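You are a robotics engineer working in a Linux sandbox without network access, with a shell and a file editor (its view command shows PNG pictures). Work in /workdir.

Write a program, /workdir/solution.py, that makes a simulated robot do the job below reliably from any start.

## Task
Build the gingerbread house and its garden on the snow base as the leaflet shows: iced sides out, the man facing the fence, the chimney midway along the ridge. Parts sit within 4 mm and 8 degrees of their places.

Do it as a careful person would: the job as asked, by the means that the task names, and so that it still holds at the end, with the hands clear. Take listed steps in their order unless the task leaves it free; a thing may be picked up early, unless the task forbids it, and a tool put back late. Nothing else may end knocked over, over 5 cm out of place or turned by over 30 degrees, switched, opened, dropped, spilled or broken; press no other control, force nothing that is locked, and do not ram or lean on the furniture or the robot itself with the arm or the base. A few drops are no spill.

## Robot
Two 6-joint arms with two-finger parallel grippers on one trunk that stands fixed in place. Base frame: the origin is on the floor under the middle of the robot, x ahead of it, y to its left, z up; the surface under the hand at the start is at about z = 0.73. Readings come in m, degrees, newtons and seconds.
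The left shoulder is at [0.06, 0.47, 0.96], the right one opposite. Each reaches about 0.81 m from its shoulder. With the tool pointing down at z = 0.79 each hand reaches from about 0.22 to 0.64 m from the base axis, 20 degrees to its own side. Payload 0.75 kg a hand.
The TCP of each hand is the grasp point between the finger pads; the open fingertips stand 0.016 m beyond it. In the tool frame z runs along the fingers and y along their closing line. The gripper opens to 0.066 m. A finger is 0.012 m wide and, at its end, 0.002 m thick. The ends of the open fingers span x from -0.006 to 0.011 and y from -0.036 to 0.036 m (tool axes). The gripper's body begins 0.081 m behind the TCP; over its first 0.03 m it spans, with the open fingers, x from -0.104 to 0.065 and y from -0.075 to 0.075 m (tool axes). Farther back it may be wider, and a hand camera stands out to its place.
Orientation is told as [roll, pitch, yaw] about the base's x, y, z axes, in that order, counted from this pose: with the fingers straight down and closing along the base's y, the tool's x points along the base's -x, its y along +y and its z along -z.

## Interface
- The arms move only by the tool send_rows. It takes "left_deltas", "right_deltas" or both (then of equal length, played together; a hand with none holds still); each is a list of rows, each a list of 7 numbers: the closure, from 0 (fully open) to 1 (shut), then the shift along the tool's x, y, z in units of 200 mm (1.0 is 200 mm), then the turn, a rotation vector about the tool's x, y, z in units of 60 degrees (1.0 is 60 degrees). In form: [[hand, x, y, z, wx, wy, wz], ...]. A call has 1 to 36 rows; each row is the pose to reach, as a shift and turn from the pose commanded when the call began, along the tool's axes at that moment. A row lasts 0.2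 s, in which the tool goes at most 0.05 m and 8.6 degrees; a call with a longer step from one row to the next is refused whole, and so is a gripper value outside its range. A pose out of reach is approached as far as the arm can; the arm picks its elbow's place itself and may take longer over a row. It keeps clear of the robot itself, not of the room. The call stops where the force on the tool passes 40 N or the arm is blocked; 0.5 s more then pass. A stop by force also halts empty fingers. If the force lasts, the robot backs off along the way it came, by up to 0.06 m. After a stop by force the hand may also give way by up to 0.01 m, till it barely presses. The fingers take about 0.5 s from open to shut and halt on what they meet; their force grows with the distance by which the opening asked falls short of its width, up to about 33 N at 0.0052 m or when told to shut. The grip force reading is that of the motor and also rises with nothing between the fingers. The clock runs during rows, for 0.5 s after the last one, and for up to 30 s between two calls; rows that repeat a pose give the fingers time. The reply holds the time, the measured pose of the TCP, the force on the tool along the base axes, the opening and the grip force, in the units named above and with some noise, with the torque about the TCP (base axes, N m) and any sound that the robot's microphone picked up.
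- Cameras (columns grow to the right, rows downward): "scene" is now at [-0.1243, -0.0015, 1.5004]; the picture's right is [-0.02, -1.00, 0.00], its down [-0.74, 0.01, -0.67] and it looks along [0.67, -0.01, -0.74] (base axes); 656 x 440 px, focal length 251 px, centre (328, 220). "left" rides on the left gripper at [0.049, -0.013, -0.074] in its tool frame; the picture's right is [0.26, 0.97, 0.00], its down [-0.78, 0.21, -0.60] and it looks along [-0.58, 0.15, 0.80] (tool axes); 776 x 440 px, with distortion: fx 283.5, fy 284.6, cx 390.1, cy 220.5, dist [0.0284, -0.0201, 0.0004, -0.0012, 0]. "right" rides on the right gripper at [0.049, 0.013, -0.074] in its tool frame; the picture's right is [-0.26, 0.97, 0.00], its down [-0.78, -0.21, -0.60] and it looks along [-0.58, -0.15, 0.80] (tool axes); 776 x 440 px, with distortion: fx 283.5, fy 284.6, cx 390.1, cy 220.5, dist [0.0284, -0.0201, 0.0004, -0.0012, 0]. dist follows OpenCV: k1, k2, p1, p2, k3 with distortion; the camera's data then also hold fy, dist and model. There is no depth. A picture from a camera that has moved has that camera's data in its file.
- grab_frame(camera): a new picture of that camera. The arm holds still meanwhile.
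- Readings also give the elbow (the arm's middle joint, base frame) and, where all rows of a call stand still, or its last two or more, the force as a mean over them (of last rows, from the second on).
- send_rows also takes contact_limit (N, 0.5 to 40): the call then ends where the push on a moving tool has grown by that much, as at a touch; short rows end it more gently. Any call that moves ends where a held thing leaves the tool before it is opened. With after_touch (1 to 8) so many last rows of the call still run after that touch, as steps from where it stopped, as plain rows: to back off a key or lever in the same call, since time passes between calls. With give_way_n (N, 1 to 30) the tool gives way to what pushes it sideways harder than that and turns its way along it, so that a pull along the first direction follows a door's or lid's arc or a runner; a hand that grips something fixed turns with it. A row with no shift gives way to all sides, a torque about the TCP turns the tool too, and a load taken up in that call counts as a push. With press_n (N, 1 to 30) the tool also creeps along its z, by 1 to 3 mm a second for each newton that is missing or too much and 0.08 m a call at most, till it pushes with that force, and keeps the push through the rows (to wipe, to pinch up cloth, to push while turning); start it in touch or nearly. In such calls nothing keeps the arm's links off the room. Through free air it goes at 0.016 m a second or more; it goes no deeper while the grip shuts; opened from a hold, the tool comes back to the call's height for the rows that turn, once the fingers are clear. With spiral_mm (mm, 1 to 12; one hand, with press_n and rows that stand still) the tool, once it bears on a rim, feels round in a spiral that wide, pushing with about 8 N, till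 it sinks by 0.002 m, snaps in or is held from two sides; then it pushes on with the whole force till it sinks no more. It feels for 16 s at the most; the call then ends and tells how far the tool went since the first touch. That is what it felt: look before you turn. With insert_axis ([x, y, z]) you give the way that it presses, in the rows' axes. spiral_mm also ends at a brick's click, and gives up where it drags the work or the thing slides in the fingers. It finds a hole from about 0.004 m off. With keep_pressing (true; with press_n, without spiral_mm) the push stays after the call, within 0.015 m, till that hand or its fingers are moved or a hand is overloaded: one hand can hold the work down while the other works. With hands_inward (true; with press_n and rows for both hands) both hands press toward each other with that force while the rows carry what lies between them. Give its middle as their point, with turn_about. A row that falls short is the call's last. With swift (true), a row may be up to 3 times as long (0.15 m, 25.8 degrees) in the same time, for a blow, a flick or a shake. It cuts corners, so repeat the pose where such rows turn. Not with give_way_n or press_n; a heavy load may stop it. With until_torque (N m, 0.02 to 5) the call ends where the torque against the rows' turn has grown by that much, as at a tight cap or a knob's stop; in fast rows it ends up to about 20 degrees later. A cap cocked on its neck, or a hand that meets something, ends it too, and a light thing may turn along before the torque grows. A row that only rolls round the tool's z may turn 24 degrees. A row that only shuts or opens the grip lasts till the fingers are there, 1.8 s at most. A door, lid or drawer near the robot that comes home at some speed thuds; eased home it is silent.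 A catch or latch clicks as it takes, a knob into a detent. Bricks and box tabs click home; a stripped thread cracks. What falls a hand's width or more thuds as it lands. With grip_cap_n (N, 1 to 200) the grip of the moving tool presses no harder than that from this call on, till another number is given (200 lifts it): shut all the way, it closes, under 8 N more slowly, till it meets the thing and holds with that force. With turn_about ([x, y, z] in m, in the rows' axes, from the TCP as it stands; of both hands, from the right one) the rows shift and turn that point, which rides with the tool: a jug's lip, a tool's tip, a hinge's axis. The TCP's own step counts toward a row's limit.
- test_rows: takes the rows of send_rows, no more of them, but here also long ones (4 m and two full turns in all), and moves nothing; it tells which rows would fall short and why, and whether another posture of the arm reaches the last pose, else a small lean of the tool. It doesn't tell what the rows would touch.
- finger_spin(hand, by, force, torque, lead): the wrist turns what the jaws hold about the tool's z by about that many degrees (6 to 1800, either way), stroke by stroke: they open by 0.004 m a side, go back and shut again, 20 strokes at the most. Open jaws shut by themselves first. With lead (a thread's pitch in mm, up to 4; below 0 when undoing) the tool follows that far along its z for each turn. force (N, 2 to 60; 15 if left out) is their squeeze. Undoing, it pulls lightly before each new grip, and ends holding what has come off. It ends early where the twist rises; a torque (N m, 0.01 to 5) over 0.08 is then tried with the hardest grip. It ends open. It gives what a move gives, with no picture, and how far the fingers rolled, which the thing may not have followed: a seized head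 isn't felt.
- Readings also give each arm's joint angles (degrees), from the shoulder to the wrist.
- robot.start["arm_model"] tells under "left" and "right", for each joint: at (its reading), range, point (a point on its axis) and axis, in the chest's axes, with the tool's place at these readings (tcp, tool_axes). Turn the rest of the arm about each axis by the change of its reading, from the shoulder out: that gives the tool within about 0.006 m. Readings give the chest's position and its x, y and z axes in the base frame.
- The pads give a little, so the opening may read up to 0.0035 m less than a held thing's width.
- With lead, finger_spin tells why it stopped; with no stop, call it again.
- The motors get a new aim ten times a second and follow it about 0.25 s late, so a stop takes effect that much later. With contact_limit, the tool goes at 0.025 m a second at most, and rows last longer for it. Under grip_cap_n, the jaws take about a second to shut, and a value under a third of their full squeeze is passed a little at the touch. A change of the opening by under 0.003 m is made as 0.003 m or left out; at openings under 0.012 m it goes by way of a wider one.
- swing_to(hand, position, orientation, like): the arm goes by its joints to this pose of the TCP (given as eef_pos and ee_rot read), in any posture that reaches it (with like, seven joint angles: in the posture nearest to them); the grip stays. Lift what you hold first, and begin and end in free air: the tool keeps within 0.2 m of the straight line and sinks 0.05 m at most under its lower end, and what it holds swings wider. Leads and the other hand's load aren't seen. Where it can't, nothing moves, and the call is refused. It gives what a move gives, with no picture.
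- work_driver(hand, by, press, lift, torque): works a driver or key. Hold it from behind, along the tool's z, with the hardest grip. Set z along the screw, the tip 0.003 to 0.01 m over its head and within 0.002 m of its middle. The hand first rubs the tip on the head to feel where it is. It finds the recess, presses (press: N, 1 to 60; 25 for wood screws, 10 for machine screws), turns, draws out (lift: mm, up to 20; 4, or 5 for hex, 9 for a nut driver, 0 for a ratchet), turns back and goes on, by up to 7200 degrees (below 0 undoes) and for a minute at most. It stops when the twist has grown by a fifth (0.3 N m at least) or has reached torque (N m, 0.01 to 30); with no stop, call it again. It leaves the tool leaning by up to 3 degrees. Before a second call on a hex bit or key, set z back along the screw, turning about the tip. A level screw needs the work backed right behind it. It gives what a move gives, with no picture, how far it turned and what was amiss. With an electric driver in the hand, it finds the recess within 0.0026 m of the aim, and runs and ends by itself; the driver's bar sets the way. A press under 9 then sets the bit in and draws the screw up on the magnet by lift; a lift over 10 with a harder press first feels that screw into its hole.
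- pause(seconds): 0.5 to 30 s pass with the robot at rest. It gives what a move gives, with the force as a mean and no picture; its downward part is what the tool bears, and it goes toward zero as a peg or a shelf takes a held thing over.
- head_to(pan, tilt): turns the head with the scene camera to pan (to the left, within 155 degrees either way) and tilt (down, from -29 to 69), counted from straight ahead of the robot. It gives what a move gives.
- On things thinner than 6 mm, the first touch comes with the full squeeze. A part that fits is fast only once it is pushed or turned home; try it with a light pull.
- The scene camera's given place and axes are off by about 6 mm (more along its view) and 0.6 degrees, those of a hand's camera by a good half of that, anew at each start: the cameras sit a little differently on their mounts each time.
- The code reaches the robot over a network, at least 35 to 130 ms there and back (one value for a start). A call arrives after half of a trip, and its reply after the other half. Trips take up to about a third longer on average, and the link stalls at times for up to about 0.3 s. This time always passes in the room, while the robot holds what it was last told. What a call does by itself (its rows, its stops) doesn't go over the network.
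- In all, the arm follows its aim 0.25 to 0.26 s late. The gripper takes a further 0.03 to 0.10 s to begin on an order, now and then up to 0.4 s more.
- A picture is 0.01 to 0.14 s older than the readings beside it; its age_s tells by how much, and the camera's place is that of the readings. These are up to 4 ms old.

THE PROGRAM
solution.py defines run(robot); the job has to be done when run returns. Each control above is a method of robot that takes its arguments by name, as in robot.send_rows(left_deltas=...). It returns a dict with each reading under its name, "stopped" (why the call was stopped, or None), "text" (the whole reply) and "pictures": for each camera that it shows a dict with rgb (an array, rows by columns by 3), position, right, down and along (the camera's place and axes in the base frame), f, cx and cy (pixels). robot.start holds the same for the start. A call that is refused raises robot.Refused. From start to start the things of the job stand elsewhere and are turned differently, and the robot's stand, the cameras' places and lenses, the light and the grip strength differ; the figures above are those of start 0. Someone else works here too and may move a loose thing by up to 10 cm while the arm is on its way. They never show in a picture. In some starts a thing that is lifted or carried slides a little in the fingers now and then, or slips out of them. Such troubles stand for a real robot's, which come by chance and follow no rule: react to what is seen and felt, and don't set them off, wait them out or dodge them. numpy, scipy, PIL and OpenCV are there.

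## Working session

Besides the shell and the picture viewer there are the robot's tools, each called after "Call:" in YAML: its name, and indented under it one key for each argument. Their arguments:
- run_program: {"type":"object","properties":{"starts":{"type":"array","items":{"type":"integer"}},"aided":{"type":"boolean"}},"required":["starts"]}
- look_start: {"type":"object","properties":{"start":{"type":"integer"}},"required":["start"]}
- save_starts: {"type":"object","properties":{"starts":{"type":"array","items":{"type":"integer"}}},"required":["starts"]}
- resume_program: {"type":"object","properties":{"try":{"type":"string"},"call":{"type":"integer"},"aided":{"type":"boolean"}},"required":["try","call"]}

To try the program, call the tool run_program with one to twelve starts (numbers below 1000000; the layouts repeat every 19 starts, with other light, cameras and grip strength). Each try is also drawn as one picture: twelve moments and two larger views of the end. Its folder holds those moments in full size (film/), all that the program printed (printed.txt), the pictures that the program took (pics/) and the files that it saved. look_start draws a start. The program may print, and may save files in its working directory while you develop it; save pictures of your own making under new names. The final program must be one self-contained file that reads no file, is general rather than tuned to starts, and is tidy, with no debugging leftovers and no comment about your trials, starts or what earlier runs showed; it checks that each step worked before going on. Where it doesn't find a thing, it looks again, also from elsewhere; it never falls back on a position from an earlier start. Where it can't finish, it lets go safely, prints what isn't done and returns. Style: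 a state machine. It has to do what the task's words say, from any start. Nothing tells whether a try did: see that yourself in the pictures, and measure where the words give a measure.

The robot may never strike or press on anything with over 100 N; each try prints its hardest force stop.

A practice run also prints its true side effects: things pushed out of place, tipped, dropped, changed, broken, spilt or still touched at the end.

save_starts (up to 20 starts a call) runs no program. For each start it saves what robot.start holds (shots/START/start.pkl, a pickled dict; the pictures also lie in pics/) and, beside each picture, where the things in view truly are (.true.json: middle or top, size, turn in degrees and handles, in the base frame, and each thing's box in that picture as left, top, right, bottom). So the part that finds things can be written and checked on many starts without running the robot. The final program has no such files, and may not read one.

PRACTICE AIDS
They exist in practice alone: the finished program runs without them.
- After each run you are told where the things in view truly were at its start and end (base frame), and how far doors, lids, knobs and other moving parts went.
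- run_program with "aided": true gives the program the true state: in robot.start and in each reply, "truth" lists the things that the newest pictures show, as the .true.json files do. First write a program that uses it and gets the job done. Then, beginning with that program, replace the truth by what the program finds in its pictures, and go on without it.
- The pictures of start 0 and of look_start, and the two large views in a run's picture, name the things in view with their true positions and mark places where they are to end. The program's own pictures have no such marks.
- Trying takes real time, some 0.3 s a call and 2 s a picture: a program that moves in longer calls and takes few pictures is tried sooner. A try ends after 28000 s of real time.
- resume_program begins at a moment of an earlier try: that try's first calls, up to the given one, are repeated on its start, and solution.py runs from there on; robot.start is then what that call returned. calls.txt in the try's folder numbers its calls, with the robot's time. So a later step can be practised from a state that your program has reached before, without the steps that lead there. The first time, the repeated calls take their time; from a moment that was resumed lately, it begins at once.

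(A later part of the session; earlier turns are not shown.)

```bash
cd /workdir && cat src/c_vision.py src/d_belief.py
```

```text
# ---------------------------------------------------------------- vision

LOG_OFFSET = 12.0
EDGE_NOISE, SHAPE_NOISE = 0.3, 0.2  # pixels and millimetres
TONE_MIX = np.array([[0.2, 0.3, 0.1], [1, -1, 0], [0, 0.7, -0.7]], np.float32)


def tone(rgb):
    """Brightness, redness and yellowness on a log scale: differences don't depend on the light."""
    return np.log(rgb + LOG_OFFSET) @ TONE_MIX.T


TONES = tone(PALETTE)


class View:
    """A picture with its lens."""

    def __init__(self, picture):
        self.rgb = np.asarray(picture["rgb"], np.float32)
        self.size = np.array(self.rgb.shape[1::-1])
        self.focal = np.array([picture["f"], picture.get("fy", picture["f"])])
        self.centre = np.array([picture["cx"], picture["cy"]])
        self.lens = np.array(picture.get("dist", np.zeros(5)), float)
        axes = np.array([picture["right"], picture["down"], picture["along"]]).T
        self.stated = pose(Rotation.from_matrix(axes).as_matrix(), np.array(picture["position"]) * 1000)
        self.tones, self.slopes = tone(self.rgb), {}

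    def pixels(self, points):
        x, y = np.moveaxis(points[..., :2] / np.maximum(points[..., 2:], 1e-3), -1, 0)
        k1, k2, p1, p2, k3 = self.lens
        r2 = np.minimum(x * x + y * y, 3.0)
        scale = 1 + r2 * (k1 + r2 * (k2 + r2 * k3))
        bent = (x * scale + 2 * p1 * x * y + p2 * (r2 + 2 * x * x),
                y * scale + 2 * p2 * x * y + p1 * (r2 + 2 * y * y))
        return np.stack(bent, -1) * self.focal + self.centre

    def rays(self, pixels):
        rays = lifted((pixels - self.centre) / self.focal, 1)
        for _ in range(4):
            rays[:, :2] += (pixels - self.pixels(rays)) / self.focal
        return rays

    def inside(self, pixels, margin=5):
        return ((pixels > margin) & (pixels < self.size - 1 - margin)).all(-1)

    def sample(self, pixels):
        pixels = pixels.astype(np.float32)
        return cv2.remap(self.rgb, pixels[..., 0], pixels[..., 1], cv2.INTER_CUBIC,
                         borderMode=cv2.BORDER_REPLICATE).clip(0, 255)

    def slope(self, blur):
        """Gradients of the tones, scaled so that a step reads as its height."""
        if blur not in self.slopes:
            soft = cv2.GaussianBlur(self.tones, (0, 0), blur) * np.float32(np.hypot(blur, 1) * 2.5 / 8)
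            both = np.dstack([cv2.Sobel(soft, cv2.CV_32F, *order) for order in ((1, 0), (0, 1))])
            both[[0, -1]] = both[:, [0, -1]] = 0
            self.slopes[blur] = both.reshape(-1, 6)
        return self.slopes[blur]


def cast(rays, solids):
    """Depth, colour and solid's index along each ray; solids are (pose in the camera, pieces)."""
    depth, colour, index = np.full(len(rays), np.inf), np.full(len(rays), WOOD), np.full(len(rays), -1)
    for k, (place, pieces) in enumerate(solids):
        eye, local = inverse(place)[:3, 3], rays @ place[:3, :3]
        for piece in pieces:
            reach, paint = piece.hit(eye, local)
            nearer = reach < depth
            depth[nearer], colour[nearer], index[nearer] = reach[nearer], paint[nearer], k
    return depth, colour, index


class Outline:
    """The edges of one thing that a view should show, with the colours on either side."""

    def __init__(self, view, place, pieces, others, limit=450):
        self.view = view
        found = [piece.edges(inverse(place)[:3, 3]) for piece in pieces]
        self.points, self.tangents = (np.vstack(column) for column in zip(*found))
        seen = carry(place, self.points)
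        pixels, _, length = self.project(place)
        self.keep((seen[:, 2] > 20) & (np.abs(seen[:, :2]).max(1) < 1.7 * seen[:, 2])
                  & view.inside(pixels) & (length > 0.15))
        stride = max(1, len(self.points) / limit / 2)
        self.keep(np.arange(0, len(self.points) - 0.5, stride).astype(int))
        pixels, normals, length = self.project(place)
        offsets = np.array([0, -0.9, 0.9, -2.6, 2.6])[:, None, None]
        rays = view.rays((pixels + offsets * normals).reshape(-1, 2))
        depth, colour, index = (a.reshape(5, -1) for a in cast(rays, [(place, pieces)] + others))
        contrast, own = TONES[colour[2]] - TONES[colour[1]], np.where(index[1] == 0, 0, 1)
        shown = (depth[0] > carry(place, self.points)[:, 2] - 1.0) & (index[1:3] == 0).any(0)
        shown &= (np.linalg.norm(contrast, axis=1) > 0.15) & ~((colour == BLACK) & (index > 0)).any(0)
        plain = (colour[1] == colour[3]) & (colour[2] == colour[4])
        self.keep(shown)
        self.contrast, self.side = contrast[shown], own[shown]
        self.colour = colour[1 + own, np.arange(len(own))][shown]
        self.weight = (np.minimum(length * stride / 10, 1) * np.where(plain, 1, 0.35))[shown]
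        self.noise = np.hypot(EDGE_NOISE, SHAPE_NOISE * view.focal[0] / carry(place, self.points)[:, 2])

    def keep(self, chosen):
        self.points, self.tangents = self.points[chosen], self.tangents[chosen]

    def project(self, place):
        pixels = self.view.pixels(carry(place, self.points))
        along = (self.view.pixels(carry(place, self.points + self.tangents * 0.01)) - pixels) * 100
        return pixels, unit(along) @ [[0, 1], [-1, 0]], np.linalg.norm(along, axis=1)

    def motion(self, place):
        """How each point's pixel moves with a twist of the thing."""
        steps = np.diag([0.01] * 3 + [1e-4] * 3)
        still = self.view.pixels(carry(place, self.points))
        return np.stack([(self.view.pixels(carry(place @ from_twist(step), self.points)) - still)
                         / step.sum() for step in steps], -1)

    def information(self, place):
        """What seeing all these edges would tell about the thing's twist."""
        slope = np.einsum("pi,pij->pj", self.project(place)[1], self.motion(place))
        return (slope.T * self.weight / self.noise ** 2) @ slope

    def search(self, place, prior, rng):
        """The twist within the prior that best lays the edges on the picture's."""
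        few = np.linspace(0, len(self.points) - 1, min(len(self.points), 160)).astype(int)
        pixels, normals, _ = (a[few] for a in self.project(place))
        motion, contrast, weight = self.motion(place)[few], self.contrast[few], self.weight[few]
        wanted = contrast / np.maximum((contrast ** 2).sum(1, keepdims=True), 0.05)
        wanted = (normals[:, :, None] * wanted[:, None]).reshape(-1, 6).astype(np.float32)
        root, flat = np.linalg.cholesky(prior), motion.reshape(-1, 6)
        sway = np.linalg.svd(flat @ root, compute_uv=False) / np.sqrt(len(few))
        if sway[0] < 0.8:
            return np.zeros(6)
        extent = np.linalg.norm(pixels.std(0))
        blurs = [b for b in (5, 3, 1.8) if b < min(sway[0] / 2.5, extent / 7)] + [1, 1]
        count = int(np.clip(60 * np.prod(np.maximum(sway / blurs[0], 1)), 400, 12000))
        guesses = np.r_[np.zeros((1, 6)), rng.normal(size=(count, 6)) * 1.2]
        stiffness = (flat @ root).T @ (flat @ root) / len(few)
        for k, blur in enumerate(blurs + [0.6]):
            if k:
                jitter = np.linalg.cholesky(np.linalg.inv(2 * np.eye(6) + stiffness * 2.5 / blur ** 2))
                guesses = np.r_[guesses, np.repeat(guesses, 20, 0)
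                                + rng.normal(size=(20 * len(guesses), 6)) @ jitter.T]
            moved = (guesses @ (flat @ root).T).reshape(len(guesses), -1, 2) + pixels
            cells = np.clip(np.rint(moved), 0, self.view.size - 1).astype(np.int32)
            slopes = self.view.slope(max(blur, 1))[cells[..., 1] * self.view.size[0] + cells[..., 0]]
            score = np.einsum("gpc,pc->gp", slopes, wanted).clip(-0.3, 0.8) @ weight / weight.sum()
            score -= 0.004 * (guesses ** 2).sum(1)
            guesses = guesses[np.argsort(-score)[:48 >> k // 2]]
        return root @ guesses[0]

    def measure(self, place, span):
        """How far along its normal each edge is seen, and whether it looks as it should."""
        pixels, normals, _ = self.project(place)
        steps = np.arange(-span - 2, span + 2.01, 0.5)
        profile = self.view.sample(pixels[:, None] + steps[:, None] * normals[:, None])
        direction = unit(self.contrast)
        mix = direction @ TONE_MIX / (profile.mean(1) + LOG_OFFSET)
        level = np.einsum("psc,pc->ps", profile, mix)
        rise = (level[:, 4:] + level[:, 3:-1] - level[:, 1:-3] - level[:, :-4])[:, 1:-1]
        peaks = (rise[:, 1:-1] >= rise[:, :-2]) & (rise[:, 1:-1] > rise[:, 2:])
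        favour = np.exp(-0.7 * (steps[4:-4] / span) ** 2)
        at, rows = (np.where(peaks, rise[:, 1:-1], 0) * favour).argmax(1), np.arange(len(pixels))
        before, top, after = (rise[rows, at + k] for k in range(3))
        offset = steps[at + 4] + 0.25 * (before - after) / np.minimum(before - 2 * top + after, -1e-6)
        sides = tone(np.stack([profile[rows, at + 1], profile[rows, at + 7]]))
        step = ((sides[1] - sides[0]) * direction).sum(1)
        tint = np.abs(sides[self.side, rows, 1] - TONES[self.colour, 1])
        good = (peaks[rows, at] & (step > np.clip(0.25 * np.linalg.norm(self.contrast, axis=1), 0.05, 0.2))
                & (tint < 0.3 + 0.5 * np.abs(TONES[self.colour, 1])) & self.view.inside(pixels, 2))
        return offset, normals, good


class Match:
    """The pose of a thing in a camera's frame, fitted to the picture's edges.

    Its evidence is above zero where the picture speaks for the thing's being there, and below
    zero where it speaks against it.
    """

    def __init__(self, view, expected, prior, pieces, others, rng):
        self.place, self.prior, self.covariance = expected, prior, prior
        self.quality = self.evidence = self.surprise = 0.0
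        self.outline = Outline(view, expected, pieces, others)
        self.expected_support = self.outline.weight.sum()
        if len(self.outline.points) < 8:
            return
        self.place = expected @ from_twist(self.outline.search(expected, prior, rng))
        stiffness = np.linalg.inv(prior)
        for spans in ((3.5, 2.5), (2, 1.5)):
            outline = self.outline = Outline(view, self.place, pieces, others)
            if len(outline.points) < 8:
                return
            for span in spans:
                offset, normals, good = outline.measure(self.place, span)
                slope = np.einsum("pi,pij->pj", normals, outline.motion(self.place))
                away, step = to_twist(inverse(expected) @ self.place), np.zeros(6)
                for scale in np.array([1, 0.6, 0.4, 0.3, 0.3]) * span:
                    miss = offset - slope @ step
                    trust = 1 / (1 + miss ** 2 / (scale ** 2 + outline.noise ** 2)) ** 2
                    weight = outline.weight * good * trust / outline.noise ** 2
                    information = (slope.T * weight) @ slope + stiffness
                    step = np.linalg.solve(information, (slope.T * weight) @ offset - stiffness @ away)
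                self.place = self.place @ from_twist(step)
        self.fitting = good & (np.abs(offset - slope @ step) < 0.5 + 1.2 * outline.noise)
        self.covariance, extent = np.linalg.inv(information), outline.weight.sum()
        self.quality = outline.weight @ self.fitting / extent
        self.surprise = np.sqrt((away + step) @ stiffness @ (away + step))
        freedom = np.linalg.slogdet(prior @ information)[1]
        self.evidence = 3 * extent / (1 + extent / 50) * (self.quality - 0.35) - self.surprise ** 2 / 2 - freedom / 4

    def settled(self):
        """Whether a wider search could not do better."""
        return self.expected_support < 3 or self.quality > 0.72 and self.surprise < 3


class Clues:
    """Where a picture shows colours that the known things don't account for."""

    def __init__(self, view, camera, solids):
        self.view, self.camera, self.solids = view, camera, solids
        pixels = np.stack(np.meshgrid(*(np.arange(1, size, 3) for size in view.size)), -1)
        depth, colour, _ = cast(view.rays(pixels.reshape(-1, 2)), solids)
        self.depth, colour = (cv2.resize(a.reshape(pixels.shape[:2]).astype(np.float32), view.size.tolist(),
                                         interpolation=cv2.INTER_NEAREST) for a in (depth, colour))
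        colour, tones = colour.astype(int), cv2.GaussianBlur(view.tones, (0, 0), 0.7)
        neutral = np.isin(colour, (WHITE, MAT, WOOD)) & np.isfinite(self.depth)
        tones -= np.median((tones - TONES[colour])[neutral], axis=0) if neutral.any() else 0
        misfit = np.minimum(np.linalg.norm((tones - TONES[:, None, None]) * np.float32((0.6, 1, 1)), axis=-1), 0.7)
        misfit[WHITE] = misfit[[WHITE, SHADE]].min(0)
        near = [cv2.dilate(np.uint8(colour == k), np.ones((7, 7))) > 0 for k in range(len(PALETTE))]
        self.gain = np.clip(np.where(near, misfit, np.inf).min(0) - misfit, -0.2, 0.25)
        self.gain[:, near[BLACK] | np.isinf(self.depth)] = 0

    def blobs(self, colour, least):
        """The area (mm^2) and middle in the room of each stray patch of a colour."""
        mask = cv2.morphologyEx(np.uint8(self.gain[colour] > 0.1), cv2.MORPH_OPEN, np.ones((3, 3)))
        count, labels = cv2.connectedComponents(cv2.dilate(mask, np.ones((9, 9))))
        found = []
        for label in range(1, count):
            rows, columns = np.nonzero((labels == label) & (mask > 0))
            ray, depth = self.view.rays(np.c_[columns, rows].mean(0)[None])[0], np.median(self.depth[rows, columns])
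            area = len(rows) * (depth / self.view.focal[0]) ** 2 / np.linalg.norm(ray)
            found.append((area, carry(self.camera, ray * (depth - 10))))
        return [blob for blob in found if blob[0] > least]

    def score(self, points, colours, blur):
        """How much better than the known things coloured points explain the picture."""
        seen = carry(inverse(self.camera), points)
        column, row = np.moveaxis(np.clip(self.view.pixels(seen) + 0.5, 0, self.view.size - 1).astype(int), -1, 0)
        gain = np.array([cv2.blur(layer, (blur, blur)) for layer in self.gain])
        gain[:, [0, -1]] = gain[:, :, [0, -1]] = 0
        return (gain[colours, row, column] * (seen[..., 2] < self.depth[row, column] + 6)).mean(-1)


class Sketch:
    """What a shape shows from every side, as coloured points; it finds the shape in any pose."""

    def __init__(self, pieces, middle, radius, own_colour):
        k = np.arange(150)
        height = (2 * k + 1) / len(k) - 1
        self.sides = np.c_[np.sqrt(1 - height ** 2)[:, None] * np.c_[np.cos(2.4 * k), np.sin(2.4 * k)], height]
        grid = np.mgrid[-1:1:70j, -1:1:70j].reshape(2, -1).T * radius
        points, colours, areas = [], [], []
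        for side in self.sides:
            eye = middle + 2000 * side
            rays = grid @ np.linalg.svd(side[None])[2][1:] - 2000 * side
            depth, colour, _ = cast(rays, [(shift(*-eye), pieces)])
            hits = np.flatnonzero(np.isfinite(depth))
            areas.append(len(hits) * (radius / 35) ** 2)
            hits = hits[np.linspace(0, len(hits) - 1, 130).astype(int)]
            points.append(eye + rays[hits] * depth[hits, None])
            colours.append(colour[hits])
        self.points, self.colours, self.areas = np.array(points), np.array(colours), np.array(areas)
        self.anchor, self.radius = self.points[self.colours == own_colour].mean(0), radius
        self.points -= self.anchor

    def score(self, clues, floor, turns, places, blur):
        total = 0
        for clue in clues:
            side = (np.einsum("ni,nij->nj", clue.camera[:3, 3] - places, turns) @ self.sides.T).argmax(1)
            points = self.points[side] @ turns.transpose(0, 2, 1) + places[:, None]
            sunk = np.clip(floor(points) - points[..., 2] - 2, 0, 8).mean(1)
            total += (clue.score(points, self.colours[side], blur) - sunk / 20) * self.areas[side]
        return total

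    def guesses(self, clues, floor, near, rng, count=12000):
        """The likeliest distinct poses in the room, for a shape whose colour was seen near a point."""
        turns = Rotation.random(count, random_state=rng)
        level = turns.as_quat() * np.where(rng.random((count, 1)) < 0.5, (0.1, 0.1, 1, 1), (1, 1, 0.1, 0.1))
        turns = np.r_[turns.as_matrix()[::2], Rotation.from_quat(level).as_matrix()[1::2]]
        places = near + np.outer(rng.uniform(-10, 70, count) * rng.random(count), unit(clues[0].camera[:3, 3] - near))
        places += rng.normal(size=(count, 3)) * self.radius / 12
        best = np.argsort(-self.score(clues, floor, turns, places, 9))[:50]
        turns, places = turns[best], places[best]
        for size, blur in ((1, 7), (1, 5), (0.7, 5), (0.7, 3), (0.5, 3), (0.5, 3), (0.3, 1), (0.2, 1), (0.15, 1)):
            steps = rng.normal(size=(len(turns), 60, 6)) * size * (rng.random((len(turns), 60, 6)) < 0.6)
            steps[:, 0] = 0
            tried = Rotation.from_rotvec(steps[..., 3:].reshape(-1, 3) * 0.2).as_matrix() @ np.repeat(turns, 60, 0)
            moved = (places[:, None] + steps[..., :3] * 5).reshape(-1, 3)
            scores = self.score(clues, floor, tried, moved, blur)
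            best = scores.reshape(-1, 60).argmax(1) + 60 * np.arange(len(turns))
            turns, places = tried[best], moved[best]
        found = []
        for k in np.argsort(-scores[best]):
            guess = pose(turns[k], places[k]) @ shift(*-self.anchor)
            if all(np.abs(guess - other)[:3, 2:].dot((30, 1)).max() > 8 for other in found):
                found.append(guess)
        return found[:5]

# ---------------------------------------------------------------- what is believed to be where

class Belief:
    """One Kalman filter over the errors of the arms, the cameras and all things' places."""

    def __init__(self):
        self.frames, self.covariance = [], np.zeros((0, 0))

    def enrol(self, frame):
        self.frames.append(frame)
        self.covariance = np.pad(self.covariance, (0, 6))
        return slice(len(self.covariance) - 6, len(self.covariance))

    def loosen(self, frame, noise, memory=1.0):
        self.covariance[frame.rows] *= memory
        self.covariance[:, frame.rows] *= memory
        self.covariance[frame.rows, frame.rows] += noise

    def link(self, observer, frame):
        """How all errors twist a frame, in its own axes, as the observer sees it."""
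        return adjoint(inverse(frame.world())) @ (frame.influence() - observer.influence())

    def doubt(self, observer, frame):
        link = self.link(observer, frame)
        return link @ self.covariance @ link.T + spread(0.1, 0.04)

    def absorb(self, observer, frame, place, prior, posterior):
        """Takes in that the frame's place was refined from the prior to the posterior."""
        gain = self.covariance @ self.link(observer, frame).T @ np.linalg.inv(prior)
        for _ in range(3):
            errors = gain @ to_twist(inverse(inverse(observer.world()) @ frame.world()) @ place)
            for other in self.frames:
                other.correct(errors[other.rows])
        self.covariance -= gain @ (prior - posterior) @ gain.T
        self.covariance = (self.covariance + self.covariance.T) / 2


class Frame:
    """A pose that rides on a parent frame (or on the room) and is known within some spread."""

    def __init__(self, belief, parent, local, doubt):
        self.belief, self.rows = belief, belief.enrol(self)
        self.settle(parent, local, doubt)

    def settle(self, parent, local, doubt, pivot=np.eye(4)):
        self.parent, self.local = parent, local
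        self.belief.loosen(self, about(pivot, doubt), memory=0.0)

    def world(self):
        return self.local if self.parent is None else self.parent.world() @ self.local

    def twists(self):
        return adjoint(self.world())

    def influence(self):
        out = np.zeros((6, len(self.belief.covariance))) if self.parent is None else self.parent.influence()
        out[:, self.rows] = self.twists()
        return out

    def correct(self, error):
        self.local = self.local @ from_twist(error)


class Joints(Frame):
    """An arm's end, by its joint readings and their unknown offsets."""

    def __init__(self, belief, hand):
        super().__init__(belief, None, np.eye(4), np.diag(np.radians([1.2, 2, 2.2, 2, 2.2, 2]) ** 2))
        self.hand, self.read, self.offset = hand, np.zeros(6), np.zeros(6)

    def world(self):
        return forward(self.hand, self.read + self.offset)

    def twists(self):
        return joint_twists(self.hand, self.read + self.offset)

    def correct(self, error):
        self.offset = self.offset + error


class Thing(Frame):
    def __init__(self, belief, name, pieces, parent, local, doubt):
        super().__init__(belief, parent, local, doubt)
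        self.name, self.pieces, self.located = name, pieces, True
        self.hull = Hull(np.vstack([piece.cloud(5.0) for piece in pieces]))
        self.middle = (self.hull.skin.min(0) + self.hull.skin.max(0)) / 2

    def centre(self):
        return carry(self.world(), self.middle)
```

```bash
cd /workdir && cat src/e_world.py src/f_motion.py
```

```text
# ---------------------------------------------------------------- the kit and its leaflet

def standing(x, y, z, yaw):
    """A plate on edge; at a yaw of 0 its iced face looks along -y."""
    return shift(x, y, z) @ turn(Z, yaw) @ turn(X, 90)


def on_slope(side):
    return standing(0, 35, 118, 90 * side) @ turn(X, -45) @ shift(0, -92, 3)


SHAPES = {"wall": wall_shape(), "front gable": gable_shape(True), "back gable": gable_shape(False),
          "roof": roof_shape(), "chimney": chimney_shape(), "forked tree": tree_shape(True),
          "pointed tree": tree_shape(False), "lollipop": lollipop_shape(), "man": man_shape(),
          "fence": fence_shape()}

ONE_SIDED = ("wall", "front gable", "man", "fence")

# The racks stand on the mat, and the parts are packed into them like this.
RACKS = {
    "plate rack": (shift(5, 300, 14), rack_shape(300, 150, [rectangle(x, 0, 8, 128) for x in range(-130, 131, 52)])),
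    "garden rack": (shift(-11, -313, 14), rack_shape(250, 200, [rectangle(x, 0, 8, 180) for x in (-105, -40, 25)]
                                                  + [rectangle(90, 57, 8, 66)])),
    "block": (shift(145, -315.5, 30), [Slab(rectangle(0, 0, 24, 105), -30, 0, WHITE, flank=SHADE,
                                            holes=[disc(0, y, 2.7, 8) for y in (-32.5, 32.5)])])}
PACKING = [("wall", "plate rack", standing(-130, 0, -3, -90)), ("wall", "plate rack", standing(-78, 0, -3, -90)),
           ("roof", "plate rack", standing(-26, 0, -14, -90)), ("roof", "plate rack", standing(26, 0, -14, -90)),
           ("back gable", "plate rack", standing(78, 0, -14, -90)),
           ("front gable", "plate rack", standing(130, 0, -14, -90)),
           ("chimney", "garden rack", standing(95, -45, 0, -90)), ("man", "garden rack", standing(90, 57, -3, -90))]
for side in (-1, 1):
    PACKING += [("fence", "garden rack", standing(-105, 49 * side, -3, -90)),
                ("forked tree", "garden rack", standing(-40, 45 * side, -3, -90)),
                ("pointed tree", "garden rack", standing(25, 45 * side, -14, -90)),
                ("lollipop", "block", shift(0, 32.5 * side, 28))]

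TABLE_HEIGHT, MAT_SIZE, MAT_THICKNESS, BASE_THICKNESS = 730.0, (314, 842), 8.0, 16.0
FLEX = spread(1.0, 0.35)
TIP = np.array([3.7, 0, 16])


def lying(shifts, turns):
    """The spread of a thing that rests flat on a level top."""
    return spread((shifts, shifts, 0.2), (0.08, 0.08, turns))


# Ever wider allowances for a thing's having moved since it was last seen.
RESTING = (lying(0.3, 0.1), lying(6, 3), lying(30, 10))
STANDING = (spread(0.2, 0.3), spread(3, 5))
SLIDING = (spread((0.25, 0.1, 0.25), (0.25, 0.5, 0.12)), spread((2.5, 0.1, 2.5), (2.5, 5, 1.2)),
           spread((7, 0.1, 7), (3, 15, 1.5)))


def gripper(tool, opening):
    return [(tool, PALM)] + [(tool @ shift(y=side * opening / 2), FINGERS[side]) for side in (-1, 1)]


class Part(Thing):
    """A piece of the kit. A lollipop is loose in its block and rolls, so it is always looked for."""

    def __init__(self, belief, kind, rack, local):
        super().__init__(belief, kind, SHAPES[kind], rack, local, spread(0.8, 1.2))
        self.radius = np.linalg.norm(self.hull.corners - self.middle, axis=1).max()
        self.colour = RED if kind == "lollipop" else GREEN if "tree" in kind else BROWN
        self.located, self.strayed, self.searches = kind != "lollipop", False, 0


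class Hand:
    """The frames of one hand, from its joints to its camera."""

    def __init__(self, belief, name):
        self.name, self.opening, self.held, self.grasp = name, FULL_OPENING, None, None
        self.view, self.calibrations = None, 0
        self.joints = Joints(belief, name)
        self.tool = Frame(belief, self.joints, np.eye(4), FLEX)
        self.camera = Frame(belief, self.tool, camera_mount(name), spread((2, 2, 4.5), 0.25))

    def place_at(self, read):
        """Takes new joint readings; what was known of the arm's flex fades as it moves."""
        memory = np.exp(-np.linalg.norm(read - self.joints.read) / 1.5)
        self.joints.read = read
        self.tool.local = from_twist(to_twist(self.tool.local) * memory)
        self.joints.belief.loosen(self.tool, FLEX * (1 - memory ** 2), memory)

    def solve(self, tool):
        """The joint readings at which the tool truly has this pose, or None."""
        q = backward(self.name, tool @ inverse(self.tool.local))
        return None if q is None else q - self.joints.offset

    def tool_at(self, read):
        return forward(self.name, read + self.joints.offset) @ self.tool.local

    def body(self, tool=None, opening=None):
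        """The solids of the gripper and the forearm: as they are now, or for a pose of the tool."""
        tool = self.tool.world() if tool is None else tool
        solids, q = gripper(tool, self.opening if opening is None else opening), backward(self.name, tool)
        if q is not None:
            _, points, axes = chain(self.name, q)
            solids.append((pose(np.c_[np.cross(axes[2], axes[3]), axes[2], axes[3]], points[3]), ARM))
        return solids


class World:
    """Everything on the table, and the looking that keeps its places up to date."""

    def __init__(self):
        self.belief, self.rng = Belief(), np.random.default_rng(0)
        self.hands = {name: Hand(self.belief, name) for name in HANDS}
        self.head = SimpleNamespace(view=None, camera=Frame(self.belief, None, np.eye(4), spread(6, 0.6)))
        top = TABLE_HEIGHT + MAT_THICKNESS
        mat = [Slab(rectangle(0, 0, *MAT_SIZE), -MAT_THICKNESS, 0, MAT, step=8)]
        self.mat = Thing(self.belief, "mat", mat, None, shift(470, 30, top), spread((70, 30, 3), (0.1, 0.1, 3)))
        self.base = Thing(self.belief, "base", base_shape(), self.mat, shift(z=BASE_THICKNESS), lying(80, 30))
        self.base.located = False
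        self.racks = {name: Thing(self.belief, name, pieces, self.mat, local, lying(3, 1))
                      for name, (local, pieces) in RACKS.items()}
        self.parts = [Part(self.belief, kind, self.racks[rack], local) for kind, rack, local in PACKING]
        self.things = [self.mat, self.base, *self.racks.values(), *self.parts]
        self.table, self.backdrop = (
            Thing(self.belief, name, [Slab(outline, -30, high, WOOD, step=80)], self.mat, np.eye(4), spread(0, 0))
            for name, outline, high in (("table", rectangle(0, 0, 900, 1500), -MAT_THICKNESS),
                                        ("backdrop", rectangle(MAT_SIZE[0] / 2 + 200, 0, 160, 1500), 260)))

    def other(self, hand):
        return next(other for other in self.hands.values() if other is not hand)

    def holder(self):
        return next((hand for hand in self.hands.values() if hand.held), None)

    def slacks(self, thing):
        if any(hand.held is thing for hand in self.hands.values()):
            return [about(inverse(thing.local) @ shift(*TIP), slack) for slack in SLIDING]
        return STANDING if thing in self.parts else RESTING[:1] if thing is self.mat else RESTING

    def lose(self, part):
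        part.settle(self.mat, inverse(self.mat.world()) @ part.world(), spread(5, 10))
        part.located, part.searches = False, 0

    def standing_things(self, but=()):
        return [thing for thing in self.things + [self.table, self.backdrop] if thing.located and thing not in but]

    def surroundings(self, camera, but=None):
        """All that a camera may see besides one thing, in the camera's frame."""
        solids = [(thing.world(), thing.pieces) for thing in self.standing_things([but, self.table, self.backdrop])]
        solids += [solid for hand in self.hands.values() for solid in hand.body()] + [(np.eye(4), PLATFORM)]
        into = inverse(camera.world())
        return [(into @ place, pieces) for place, pieces in solids]

    def heights(self, points):
        """The height of the topmost surface at some places on the table."""
        eye, loads = np.r_[points.mean(0), TABLE_HEIGHT + 1e5], [hand.held for hand in self.hands.values()]
        solids = [(shift(*-eye) @ thing.world(), thing.pieces) for thing in self.standing_things([self.backdrop, *loads])]
        return np.maximum(eye[2] - 1e5 * cast(lifted(points - eye[:2], -1e5), solids)[0], TABLE_HEIGHT)

    def floor(self, near, reach=120):
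        """A function that gives the height of the broad tops under points near a place."""
        grid = np.mgrid[-reach:reach + 1:2, -reach:reach + 1:2].reshape(2, -1).T + near[:2]
        heights = cv2.erode(self.heights(grid).reshape(reach + 1, -1), np.ones((5, 5)))

        def height(points):
            cells = np.clip((points[..., :2] - near[:2] + reach + 1) // 2, 0, reach).astype(int)
            return heights[cells[..., 0], cells[..., 1]]
        return height

    def match(self, sight, thing, slack=0.0):
        expected = inverse(sight.camera.world()) @ thing.world()
        prior = self.belief.doubt(sight.camera, thing) + slack
        return Match(sight.view, expected, prior, thing.pieces, self.surroundings(sight.camera, thing), self.rng)

    def observe(self, sights, thing, slacks=(0.0,)):
        """Refines a thing's place, and all that hangs on it; returns the evidence that it is there."""
        options = []
        for rank, slack in enumerate(slacks):
            matches = [self.match(sight, thing, slack) for sight in sights]
            options.append((sum(match.evidence for match in matches) - 3 * rank, -rank, matches))
            if all(match.settled() for match in matches):
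                break
        evidence, rank, matches = max(options)
        if evidence <= 0:
            return evidence
        self.belief.loosen(thing, slacks[-rank])
        total = 0.0
        for k in np.argsort([-match.evidence for match in matches]):
            match = self.match(sights[k], thing) if total else matches[k]
            total += match.evidence
            if match.evidence > 0:
                self.belief.absorb(sights[k].camera, thing, match.place, match.prior, match.covariance)
        return total

    def hunt(self, sights, thing, guesses, doubt):
        """Tries guesses of a thing's place on its parent, and observes it at the best of them."""
        before, options = thing.local, []
        for guess in guesses:
            thing.settle(thing.parent, guess, doubt)
            matches = [self.match(sight, thing) for sight in sights]
            match, sight = max(zip(matches, sights), key=lambda pair: pair[0].evidence)
            found = to_twist(inverse(thing.world()) @ sight.camera.world() @ match.place)
            options.append((sum(match.evidence for match in matches), -len(options),
                            guess @ from_twist(doubt @ np.linalg.solve(match.prior, found))))
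        thing.settle(thing.parent, max(options)[2] if max(options)[0] > 0 else before, doubt)
        return self.observe(sights, thing)

    def rethink_hold(self, hand):
        """Looks in both hands' pictures for the held part swung round the fingers, or turned over."""
        part = hand.held
        guesses = [turn_about(TIP, Y, angle) @ part.local for angle in (0, -25, 25, -50, 50)]
        guesses += [part.local @ turn_about(part.middle, axis, 180)
                    for axis in ((X, Y, Z) if part.name == "roof" else (Y,) if part.name in ONE_SIDED else ())]
        return self.hunt(list(self.hands.values()), part, guesses, about(part.middle, spread(3, 6)))

    def clues(self, sight):
        table = (inverse(sight.camera.world()) @ self.table.world(), self.table.pieces)
        return Clues(sight.view, sight.camera.world(), self.surroundings(sight.camera) + [table])

    def identify(self, part, clues, near):
        """Puts a part where it best explains some pictures near a point; returns the evidence."""
        sketch, doubt = Sketch(part.pieces, part.middle, part.radius, part.colour), about(part.middle, spread(2.5, 4))
        guesses = sketch.guesses(clues, self.floor(near), near, self.rng)
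        evidence = [sum(Match(clue.view, inverse(clue.camera) @ guess, doubt, part.pieces, clue.solids, self.rng).evidence
                        for clue in clues) for guess in guesses]
        part.settle(self.mat, inverse(self.mat.world()) @ guesses[np.argmax(evidence)], doubt)
        part.strayed = True
        return max(evidence)

    def calibrate(self, hand):
        """Finds how the camera sits on the hand from the finger tips in its picture."""
        prior = self.belief.doubt(hand.camera, hand.tool)
        tips = [FingerTip(side, hand.opening) for side in (-1, 1)]
        match = Match(hand.view, inverse(hand.camera.local), prior, tips, [], self.rng)
        if match.quality >= 0.6:
            self.belief.absorb(hand.camera, hand.tool, match.place, prior, match.covariance)
        return match.quality >= 0.6


# ---------------------------------------------------------------- driving the arms

class Dropped(Exception):
    """What a hand held has left it."""


class Blocked(Exception):
    """A move was stopped."""


class NoWay(Blocked):
    """No way was found for a move, so it wasn't begun."""


def read_joints(reply, hand):
    """Joint angles, sharpened by the finer reading of the tool's pose."""
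    q = np.radians(np.delete(reply[hand + "_joint angles"], 2)) * JOINT_SIGNS[hand]
    turned = Rotation.from_euler("xyz", reply[hand + "_ee_rot"], degrees=True).as_matrix()
    tool, model = pose(turned @ FINGERS_DOWN, np.array(reply[hand + "_eef_pos"]) * 1000), forward(hand, q)
    weights = np.repeat([1 / 0.1, 1 / np.radians(0.05)], 3)
    slopes = adjoint(inverse(model)) @ joint_twists(hand, q) * weights[:, None]
    system = np.r_[slopes, np.eye(6) / np.radians(0.04)]
    return q + np.linalg.lstsq(system, np.r_[to_twist(inverse(model) @ tool) * weights, np.zeros(6)])[0]


def lag(hand, q, way):
    """How far each joint's aim must lie from where it is to stop, given its way (-1, 0 or 1)."""
    tool, points, _ = chain(hand, q)
    levers = np.diff([points[1], points[2], points[3], tool[:3, 3]], axis=0) @ spin(Z * q[0])[:, 0]
    load = levers @ (1, 0.7, 0.15) / 1000
    ahead = np.array([0.12, 0.15 - 1.2 * load, -0.15, 0.15, 0.12, 0.1])
    back = np.array([-0.12, -0.35 - 4.0 * load, -0.75, -0.15, -0.24, -0.1])
    return np.radians((ahead + back) / 2 + way * (ahead - back) / 2)


def rows_between(hand, a, b, pace):
    """How many rows (a fraction) the way between two joint poses takes at a pace in mm a row."""
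    distance, angle = gap(forward(hand, a), forward(hand, b))
    return max(distance / pace, angle / 7.0, np.degrees(np.abs(b - a).max()) / 9.0)


def paced(hand, path, pace):
    """Resamples a path of joint poses into rows that start and end gently."""
    marks = np.cumsum([0] + [rows_between(hand, a, b, pace) + 1e-9 for a, b in zip(path, path[1:])])
    ramp = [0.35, 0.7] if marks[-1] > 2.5 else []
    steps = np.array(ramp + [1] * max(1, int(np.ceil(marks[-1] - 2 * sum(ramp)))) + ramp[::-1])
    at = np.cumsum(steps) / steps.sum() * marks[-1]
    return list(np.array([np.interp(at, marks, column) for column in np.array(path).T]).T)


class Rig:
    """Plays joint paths on the robot, making up for the joints' sag and friction."""

    def __init__(self, robot, world):
        self.robot, self.world = robot, world
        self.closure = dict.fromkeys(HANDS, 0.0)
        self.way = {name: np.zeros(6) for name in HANDS}
        self.note(robot.start)
        self.aim = {name: self.resting_aim(hand) for name, hand in world.hands.items()}
        for name, hand in world.hands.items():
            hand.view = View(robot.start["pictures"][name])

    def note(self, reply):
        for name, hand in self.world.hands.items():
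            hand.place_at(read_joints(reply, name))
            hand.opening = reply[name + "_opening"] * 1000

    def resting_aim(self, hand):
        return hand.joints.read + lag(hand.name, hand.joints.read, self.way[hand.name])

    def aims_for(self, hand, path):
        aims, last, way = [], hand.joints.read.copy(), self.way[hand.name]
        for q in path:
            changed = ((q - last) * way > 0) | (np.abs(q - last) > np.radians(0.12))
            way[changed], last[changed] = np.sign(q - last)[changed], q[changed]
            aims.append(q + lag(hand.name, q, way))
        return aims

    def play(self, paths, free=True, shakes=None):
        """Moves hands through rows of joint poses; in free air it learns from where they stop."""
        count = max(len(path) for path in paths.values())
        before = {hand: hand.joints.read for hand in paths}
        aims = {hand: np.array(self.aims_for(hand, path + path[-1:] * (count - len(path))))
                + (0 if shakes is None else shakes) for hand, path in paths.items()}
        self.send(aims)
        for hand in paths:
            moved = np.abs(hand.joints.read - before[hand]) > np.radians(0.15)
            error = self.resting_aim(hand) - self.aim[hand.name]
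            slack = np.abs(lag(hand.name, hand.joints.read, 1) - lag(hand.name, hand.joints.read, -1))
            stuck = np.where(error * self.way[hand.name] < 0, error, error - error.clip(-slack, slack))
            self.aim[hand.name] = self.aim[hand.name] + free * 0.7 * np.where(moved, error, stuck)

    def send(self, aims):
        rows, last = {hand: [] for hand in aims}, {hand: self.aim[hand.name] for hand in aims}
        for step in zip(*aims.values()):
            sizes = [gap(forward(hand.name, last[hand]), forward(hand.name, q)) for hand, q in zip(aims, step)]
            parts = int((np.array(sizes) / (48, 8.2)).max()) + 1
            for hand, q in zip(aims, step):
                rows[hand] += list(np.linspace(last[hand], q, parts + 1)[1:])
                last[hand] = q
        for first in range(0, len(rows[hand]), 36):
            self.call({hand: some[first:first + 36] for hand, some in rows.items()})

    def call(self, aims, **options):
        deltas = {}
        for hand, some in aims.items():
            origin = inverse(forward(hand.name, self.aim[hand.name]))
            units = np.repeat([200, np.radians(60)], 3)
            deltas[hand.name + "_deltas"] = [
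                [self.closure[hand.name], *(to_twist(origin @ forward(hand.name, q)) / units).tolist()] for q in some]
            self.aim[hand.name] = some[-1]
        try:
            reply = self.robot.send_rows(**deltas, **options)
        except self.robot.Refused as refusal:
            reply = dict(self.robot.pause(seconds=0.5), stopped=str(refusal))
        self.note(reply)
        trouble = reply["stopped"]
        for hand in aims:
            if reply["stopped"] or hand.name + " hand out of reach" in reply["text"]:
                short = gap(forward(hand.name, self.aim[hand.name]), forward(hand.name, self.resting_aim(hand)))
                trouble = trouble or (short[0] > 10 or short[1] > 4) and "the arm fell short"
                self.way[hand.name][:] = 0
                self.aim[hand.name] = self.resting_aim(hand)
        if self.world.holder() and max(hand.opening for hand in self.world.hands.values() if hand.held) < 1.5:
            raise Dropped()
        if trouble:
            raise Blocked(trouble)

    def set_opening(self, hand, opening):
        """The fingers go to this opening during the hand's next move."""
        self.closure[hand.name] = float(np.clip(1 - opening / FULL_OPENING, 0, 1))

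    def grip(self, hand, opening, **options):
        self.set_opening(hand, opening)
        self.call({hand: [self.aim[hand.name]]}, **options)

    def line(self, hand, goal, start=None):
        """Joint poses along a straight line of the tool."""
        origin = hand.tool.world() if start is None else start
        count = int(max(np.array(gap(origin, goal)) / (10, 4))) + 1
        path = [hand.solve(blend(origin, goal, k / count)) for k in range(count + 1)]
        path[0] = hand.joints.read if start is None else path[0]
        if any(q is None for q in path) or np.abs(np.diff(path, axis=0)).max() > 1.5:
            raise NoWay("out of reach")
        return path

    def glide(self, hand, goal, pace=12.0, free=True):
        self.play({hand: paced(hand.name, self.line(hand, goal), pace)}, free)

    def settle(self, hand, tool, point, tolerance, tries=3):
        """Corrects the tool's pose until a point on it is within a tolerance along its axes."""
        for _ in range(tries):
            miss = carry(inverse(tool) @ hand.tool.world(), point) - point
            if (np.abs(miss) < tolerance).all():
                break
            self.glide(hand, tool, pace=4.0)

    def look(self, hand):
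        hand.view = View(self.robot.grab_frame(camera=hand.name)["pictures"][hand.name])
        read = backward(hand.name, hand.view.stated @ inverse(camera_mount(hand.name)))
        if read is not None and np.abs(read - hand.joints.read).max() < np.radians(2):
            hand.place_at(read)

    def look_around(self, *pan_and_tilt):
        if pan_and_tilt:
            self.note(self.robot.head_to(pan=pan_and_tilt[0], tilt=pan_and_tilt[1]))
        head = self.world.head
        head.view = View(self.robot.grab_frame(camera="scene")["pictures"]["scene"])
        head.camera.settle(None, head.view.stated, spread((6, 6, 10), 0.6))
        return head
```

```bash
cd /workdir && sed -n 1,290p src/g_planning.py
```

```text
# ---------------------------------------------------------------- planning

def leaned(hand, tool, pivot, most=50.0, elbow=34.0, hinge=None):
    """The pose, leaning toward the shoulder about a point as little as reach asks, and that lean."""
    axis = unit(np.cross(pivot - SHOULDER[hand.name], Z))
    axis = axis if hinge is None else hinge * np.sign(hinge @ axis)

    def reaches(angle):
        q = backward(hand.name, turn_about(pivot, axis, angle) @ tool)
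        return q is not None and np.degrees(q[2]) >= elbow

    low, high = 0.0, 0.0 if reaches(0) else most
    while high - low > 0.2:
        middle = (low + high) / 2
        low, high = (low, middle) if reaches(middle) else (middle, high)
    return turn_about(pivot, axis, high) @ tool, high


def above(hand, point, height, swivel=0.0):
    """A pose that looks down on a point, with the camera on the shoulder's side or swivelled."""
    outward = np.degrees(np.arctan2(*(point - SHOULDER[hand.name])[1::-1]))
    tool = shift(*point + Z * height) @ turn(Z, outward + swivel) @ pose(FINGERS_DOWN)
    return leaned(hand, tool, np.array(point, float), elbow=45.0)[0]


def gazing(hand, point, azimuth, elevation, distance, overhand=False):
    """A pose whose camera sees a point past the finger tips, from under the hand or over it."""
    eye = camera_mount(hand.name)[:3, 3]
    sight = unit(TIP - eye)
    slant = np.degrees(np.arctan2(-sight[0], sight[2])) * (1 if overhand else -1)
    tool = turn(Z, azimuth) @ turn(Y, elevation - 90 - slant) @ turn(Z, 180 * overhand) @ pose(FINGERS_DOWN)
    return shift(*point) @ tool @ shift(*-eye - distance * sight)


def strain(q):
    """A cost for a posture near the ends of the joints' ranges."""
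    if joint_margin(q) < 0:
        return np.inf
    degrees = np.degrees(q)
    return (max(0, 50 - degrees[2]) / 14) ** 2 + (max(0, 35 - degrees[4]) / 10) ** 2 \
        + (max(0, 12 - joint_margin(q)) / 6) ** 2 + (degrees[5] / 250) ** 2


class Obstacles:
    """Convex solids to keep clear of, each given as (pose, hulls)."""

    def __init__(self, solids):
        self.solids = [(inverse(place), hull, carry(place, hull.skin)) for place, hulls in solids for hull in hulls]
        self.bounds = np.array([(skin.min(0), skin.max(0)) for _, _, skin in self.solids])

    def clearance(self, solids, enough=20.0):
        """The least distance from other convex solids, up to enough."""
        least = enough
        for place, hulls in solids:
            into = inverse(place)
            for hull in hulls:
                corners = carry(place, hull.corners)
                apart = np.maximum(self.bounds[:, 0] - corners.max(0), corners.min(0) - self.bounds[:, 1])
                for k in np.flatnonzero(apart.max(1) < least):
                    frame, other, skin = self.solids[k]
                    least = min(least, hull.distance(carry(into, skin)).min(),
                                other.distance(carry(frame, corners)).min())
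        return least


def scenery(world, but=()):
    """All that stands on the table now."""
    return [(thing.world(), [thing.hull]) for thing in world.standing_things(but)] + [(np.eye(4), PLATFORM)]


def route(rig, hand, goal):
    """A joint path to a pose that keeps the arm and its load clear, no higher than need be."""
    start, other = hand.tool.world(), rig.world.other(hand)
    things, other_arm = Obstacles(scenery(rig.world, [hand.held])), Obstacles(other.body())
    berth = 8 if other.held else 20

    def room(tool):
        solids = hand.body(tool) + ([(tool @ hand.held.local, [hand.held.hull])] if hand.held else [])
        return min(things.clearance(solids), other_arm.clearance(solids, 20 + berth) - berth)

    def risk(path):
        """Whether a path touches something, and how much room it lacks for comfort."""
        lacks = []
        for tool in (hand.tool_at(q) for q in paced(hand.name, path, 12.0)):
            near = [(free, np.linalg.norm(tool[:2, 3] - end[:2, 3])) for end, free in ends]
            least = min([2.0] + [free - 4 + 0.1 * away for free, away in near])
            comfort = min([16.0] + [free - 1.5 + 0.25 * away for free, away in near])
            lacks.append(np.array([least, comfort]) - room(tool))
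        touch, lack = np.max(lacks, axis=0)
        return touch > 0, lack

    def via(tool, height, inward):
        if not height:
            return tool
        aside = inward * unit((SHOULDER[hand.name] - tool[:3, 3]) * (1, 1, 0))
        tool = shift(*aside + Z * max(0, height - tool[2, 3])) @ tool
        return leaned(hand, tool, tool[:3, 3], elbow=26.0)[0]

    if joint_margin(hand.solve(goal)) < -3:
        raise NoWay("out of reach")
    if not other.held and other_arm.clearance(hand.body(goal), berth) < berth:
        raise NoWay("the other arm is in the way")
    ends, options = [(start, room(start)), (goal, room(goal))], []
    heights = min(start[2, 3], goal[2, 3]) + np.arange(30, 300, 30)
    for leave, arrive, height in [(0, 0, 0), *product((0, 130), (0, 130), heights)]:
        try:
            path = rig.line(hand, via(start, height, leave))
            last = rig.line(hand, goal, start=via(goal, height, arrive))
        except NoWay:
            continue
        path += list(np.linspace(path[-1], last[0], 12)[1:-1]) + last
        if min(joint_margin(q) for q in path) > min(-3, joint_margin(path[0]) - 1):
            touches, lack = risk(path)
            options.append((touches, lack + (leave + arrive) / 130, len(options), path))
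            if not touches and lack <= 0 or height == heights[-1] and min(options)[:2] < (False, 5):
                break
    if not options or min(options)[0]:
        raise NoWay("no clear way")
    return min(options)[3]


class Spot:
    """Where a part goes and how it is held on its way there.

    It comes in along its own `way` from `hover` mm off, and its point `lead` engages over the last
    `depth` mm. The finger tips hold it `grip` mm above its foot. It fits onto its `mates`, and it
    is let go in the pose `let_go` so that the fingers clear the parts that stand `close`.
    """

    def __init__(self, name, kind, local, hand, grip, depth=11.0, hover=28.0, way=-Y, lead=(0, -11, 0), mates=(),
                 spins=(0,)):
        self.name, self.kind, self.local, self.hand, self.grip = name, kind, local, hand, grip
        self.depth, self.hover, self.way, self.lead = depth, hover, way, np.array(lead, float)
        self.mates, self.spins, self.close, self.let_go = mates, spins, (), np.eye(4)
        self.part, self.done, self.tries = None, False, 0

    def variants(self):
        """The poses that look alike."""
        return [self.local @ turn(self.way, angle) for angle in self.spins]

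    def nearest(self, local):
        return min(self.variants(), key=lambda variant: gap(variant, local)[1])

    def drift(self):
        """How far the parts that it fits onto stand beside their places, where it meets them."""
        point = carry(self.local, self.lead)
        drifts = [carry(mate.part.local @ inverse(mate.nearest(mate.part.local)), point) - point
                  for mate in self.mates]
        return np.mean(drifts or [np.zeros(3)], axis=0) * (1, 1, 0)

    def error(self, part, base):
        """The distance and angle by which a part is out of this place."""
        local = inverse(base.world()) @ part.world()
        twist = to_twist(inverse(self.nearest(local) @ shift(*part.middle)) @ local @ shift(*part.middle))
        if self.kind == "lollipop":
            twist[5] = 0
        return np.linalg.norm(twist[:3]), np.degrees(np.linalg.norm(twist[3:]))


def leaflet():
    """The places on the base, in the order of the leaflet's steps."""
    sides, both_ways = {-1: "left", 1: "right"}, (0, 180)
    walls = [Spot(f"{sides[s]} wall", "wall", standing(45 * s, 35, 0, 90 * s), "left", 44) for s in sides]
    gables = [Spot(kind, kind, standing(0, y, 0, yaw), "left", 92, 33.0, 76.0, lead=(0, 16, 0), mates=walls, spins=spins)
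              for kind, y, yaw, spins in (("back gable", 75, 180, (0,)), ("front gable", -5, 0, (0,)))]
    roofs = [Spot(f"{sides[s]} roof panel", "roof", on_slope(s), "left", grip, 10.0, way=-Z, lead=(0, 45, -3), mates=gables)
             for s, grip in zip(sides, (74, 80))]
    roofs[1].close, roofs[1].let_go = roofs[:1], turn_about((0, 10, -3), X, 6.5)
    chimney = Spot("chimney", "chimney", standing(0, 35, 113.5, 0), "right", 23, 9.0, lead=(0, 5, 0), mates=roofs,
                   spins=both_ways)
    forks = [Spot(f"{sides[s]} forked tree half", "forked tree", standing(102 * s, -40, 0, 0), "right", 16, spins=both_ways)
             for s in sides]
    points = [Spot(f"{sides[s]} pointed tree half", "pointed tree", standing(102 * s, -40, 0, 90), "right", 51, 28.0, 64.0,
                   lead=(0, 14, 0), mates=[fork], spins=both_ways) for s, fork in zip(sides, forks)]
    for spot in points:
        spot.close, spot.let_go = spot.mates, shift(y=8)
    sweets = [Spot(f"{sides[s]} lollipop", "lollipop", shift(108 * s, 70, 46), "right", 0, 12.0, way=-Z, lead=(0, 0, -58),
                   spins=range(0, 360, 15)) for s in sides]
    man = Spot("man", "man", standing(-36, -52, 0, 0), "right", 33)
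    man.let_go = turn_about((0, -5, 0), X, 5)
    fences = [Spot(f"{sides[s]} fence", "fence", standing(56 * s, -95, 0, 0), "right", 13) for s in sides]
    return walls + gables + roofs + [chimney] + forks + points + sweets + [man] + fences


class Grasp:
    """The tool's pose in a part's frame, and the part's width between the fingers.

    The tool may lean by `give` degrees to reach the part, and `sink` so far beyond it as to feel
    the top that it lies on. Only a `final` grasp puts a part in its place.
    """

    def __init__(self, tool, width, cost, play=16.0, give=0.0, sink=0.0, final=False):
        self.tool, self.width, self.cost, self.opening = tool, width, cost, width + play
        self.give, self.sink, self.final = give, sink, final

    def depth(self, part):
        """How far the fingers reach over the part."""
        points = carry(inverse(self.tool), part.hull.skin)
        return TIP[2] - points[np.abs(points[:, 0]) < 30, 2].min()

    def sweep(self):
        """The gripper on its way to and from the part."""
        return [solid for back in (0, 25) for solid in gripper(self.tool @ shift(z=-back), self.opening)]


ON_BALL = shift(-TIP[0], 0, -10)


def pinch(tips, bearing, facing):
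    """The tool with its tips at a point of a plate's faces; at a bearing of 0 it comes from the top."""
    return shift(*tips) @ turn(Z, bearing) @ turn(X, 90) @ turn(Z, facing) @ shift(*-TIP)


def grasps(spot):
    """The ways to hold a part so that it can be put in this place."""
    if spot.kind == "lollipop":
        return [Grasp(turn(Z, twirl) @ turn(X, 180) @ turn(Y, -tilt) @ ON_BALL, 22.0, (tilt / 35) ** 2, final=True)
                for twirl in range(0, 360, 15) for tilt in range(0, 51, 10)]
    found = []
    for facing in (0, 90, 180, 270) if spot.kind == "chimney" else (0, 180):
        width = (32.0 if facing % 180 else 24.0) if spot.kind == "chimney" else 6.0
        for tilt, higher in product(range(-40, 41, 5), (0, 5, 10) if spot.kind == "man" else (0,)):
            tool = pinch((0, spot.grip + higher), 0, facing) @ turn_about(TIP, Y, -tilt)
            cost = (tilt / (32 if tilt > 0 else 20)) ** 2 + (higher / 8) ** 2
            found.append(Grasp(tool, width, cost, give=10.0, final=True))
    return found


# Where a part that lies flat can be pinched by its edges: middle, closing direction, width, play.
EDGES = {"wall": [((s * 50.1, 48), 0, 11.8, 5.5) for s in (-1, 1)],
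         "back gable": [((s * 54.6, 17), 0, 10.8, 5.5) for s in (-1, 1)],
         "roof": [((s * 51.1, 45), 0, 13.8, 5.5) for s in (-1, 1)],
         "forked tree": [((0, 22), 0, 43, 14), ((0, -7), 0, 28, 14)],
         "pointed tree": [((0, 22), 0, 43, 14), ((0, 41), 0, 30, 14)],
         "man": [((0, 32), 0, 39, 14), ((0, 47), 0, 19, 12), ((0, 4), 0, 28, 14)],
         "fence": [((x, 11), 90, 44, 14) for x in (-13, 0, 13)]}
EDGES["front gable"] = EDGES["back gable"] + [((s * 37, 18), 0, 46, 12) for s in (-1, 1)]


def edge_grasps(part):
    found, angles = [], list(product(range(-40, 41, 10), range(-18, 19, 6), (0, 180), (0, 180)))
    for (middle, closing, width, play), (tilt, sway, side, flip) in product(EDGES.get(part.name, ()), angles):
        rise = np.sin(np.radians(np.abs([tilt, sway])))
        depth = 2.5 - 5.2 * rise[0] - (width + play) / 2 * rise[1]
        if (width + play / 2) * rise[1] < 3.5:
            tool = (shift(*middle) @ turn(Z, closing - 90 + flip) @ turn(Y, side) @ shift(z=depth)
                    @ turn(X, sway) @ turn(Y, tilt) @ shift(*-TIP))
            cost = 1 + (tilt / 25) ** 2 + (sway / 9) ** 2 + np.linalg.norm(middle - part.middle[:2]) / 30
            found.append(Grasp(tool, width, cost, play, sink=2.0))
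    return found


def face_grasps(part):
    """Grasps of a part's faces from all round it; of a lollipop, grasps of its stick."""
    if part.name == "lollipop":
        return [Grasp(shift(z=-42) @ turn(Z, twirl) @ turn(Y, 90 - tilt) @ turn(Z, flip) @ ON_BALL, 4.0,
                      (tilt / 40) ** 2, play=20.0)
                for twirl, tilt, flip in product(range(0, 360, 30), (0, 25, 50), (0, 180))]
    found, slab, steps = [], part.pieces[0], np.arange(-90.0, 90)
    for bearing, aside in product(range(0, 360, 30), range(-36, 37, 12)):
        across, back = turn(Z, bearing)[:2, :2].T
        line = part.middle[:2] + aside * across - np.outer(steps, back)
        solid = np.all([slab.colour_at(slab.lower, line + side * across) >= 0 for side in (-3, 3)], axis=0)
        first, depth = solid.argmax(), 16 if part.radius < 50 else 22
        if solid[first:first + depth].all():
            cost = np.linalg.norm(line[first + depth] - part.middle[:2]) / 25
            found += [Grasp(pinch(line[first + depth], bearing, facing), slab.high - slab.low, cost, play=18.0)
                      for facing in (0, 180)]
    if part.name == "chimney":
        found += [Grasp(shift(y=26) @ turn(X, bearing) @ pinch((0, -3), 0, facing), 32.0, 0.5)
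                  for bearing, facing in product(range(0, 360, 15), (90, 270))]
    return found


def ball_grasps(part):
    """Grasps of a lollipop's ball from any side but that of its stick."""
    tools = [turn(Z, twirl) @ turn(X, 180) @ turn(Y, tilt) @ turn(Z, roll) @ shift(-TIP[0], 0, -11.5)
             for twirl, tilt, roll in product(range(0, 360, 15), range(45, 136, 15), range(0, 360, 15))]
    return [Grasp(tool, 22.0, 3 * tool[2, 1] ** 2 + tool[2, 2] ** 2, play=12.0)
            for tool in tools if abs(tool[2, 1]) < 0.55] if part.name == "lollipop" else []


def crowding(room):
    return np.inf if room < -1 else (max(0, 9 - room) / 4) ** 2 + 4 * max(0, 1.5 - room)


def cheapest(options, more):
    """The option with the least sum of its first entry and a further cost, which is dear to reckon."""
    best = (np.inf, None)
    for option in sorted(options, key=lambda option: option[0]):
```

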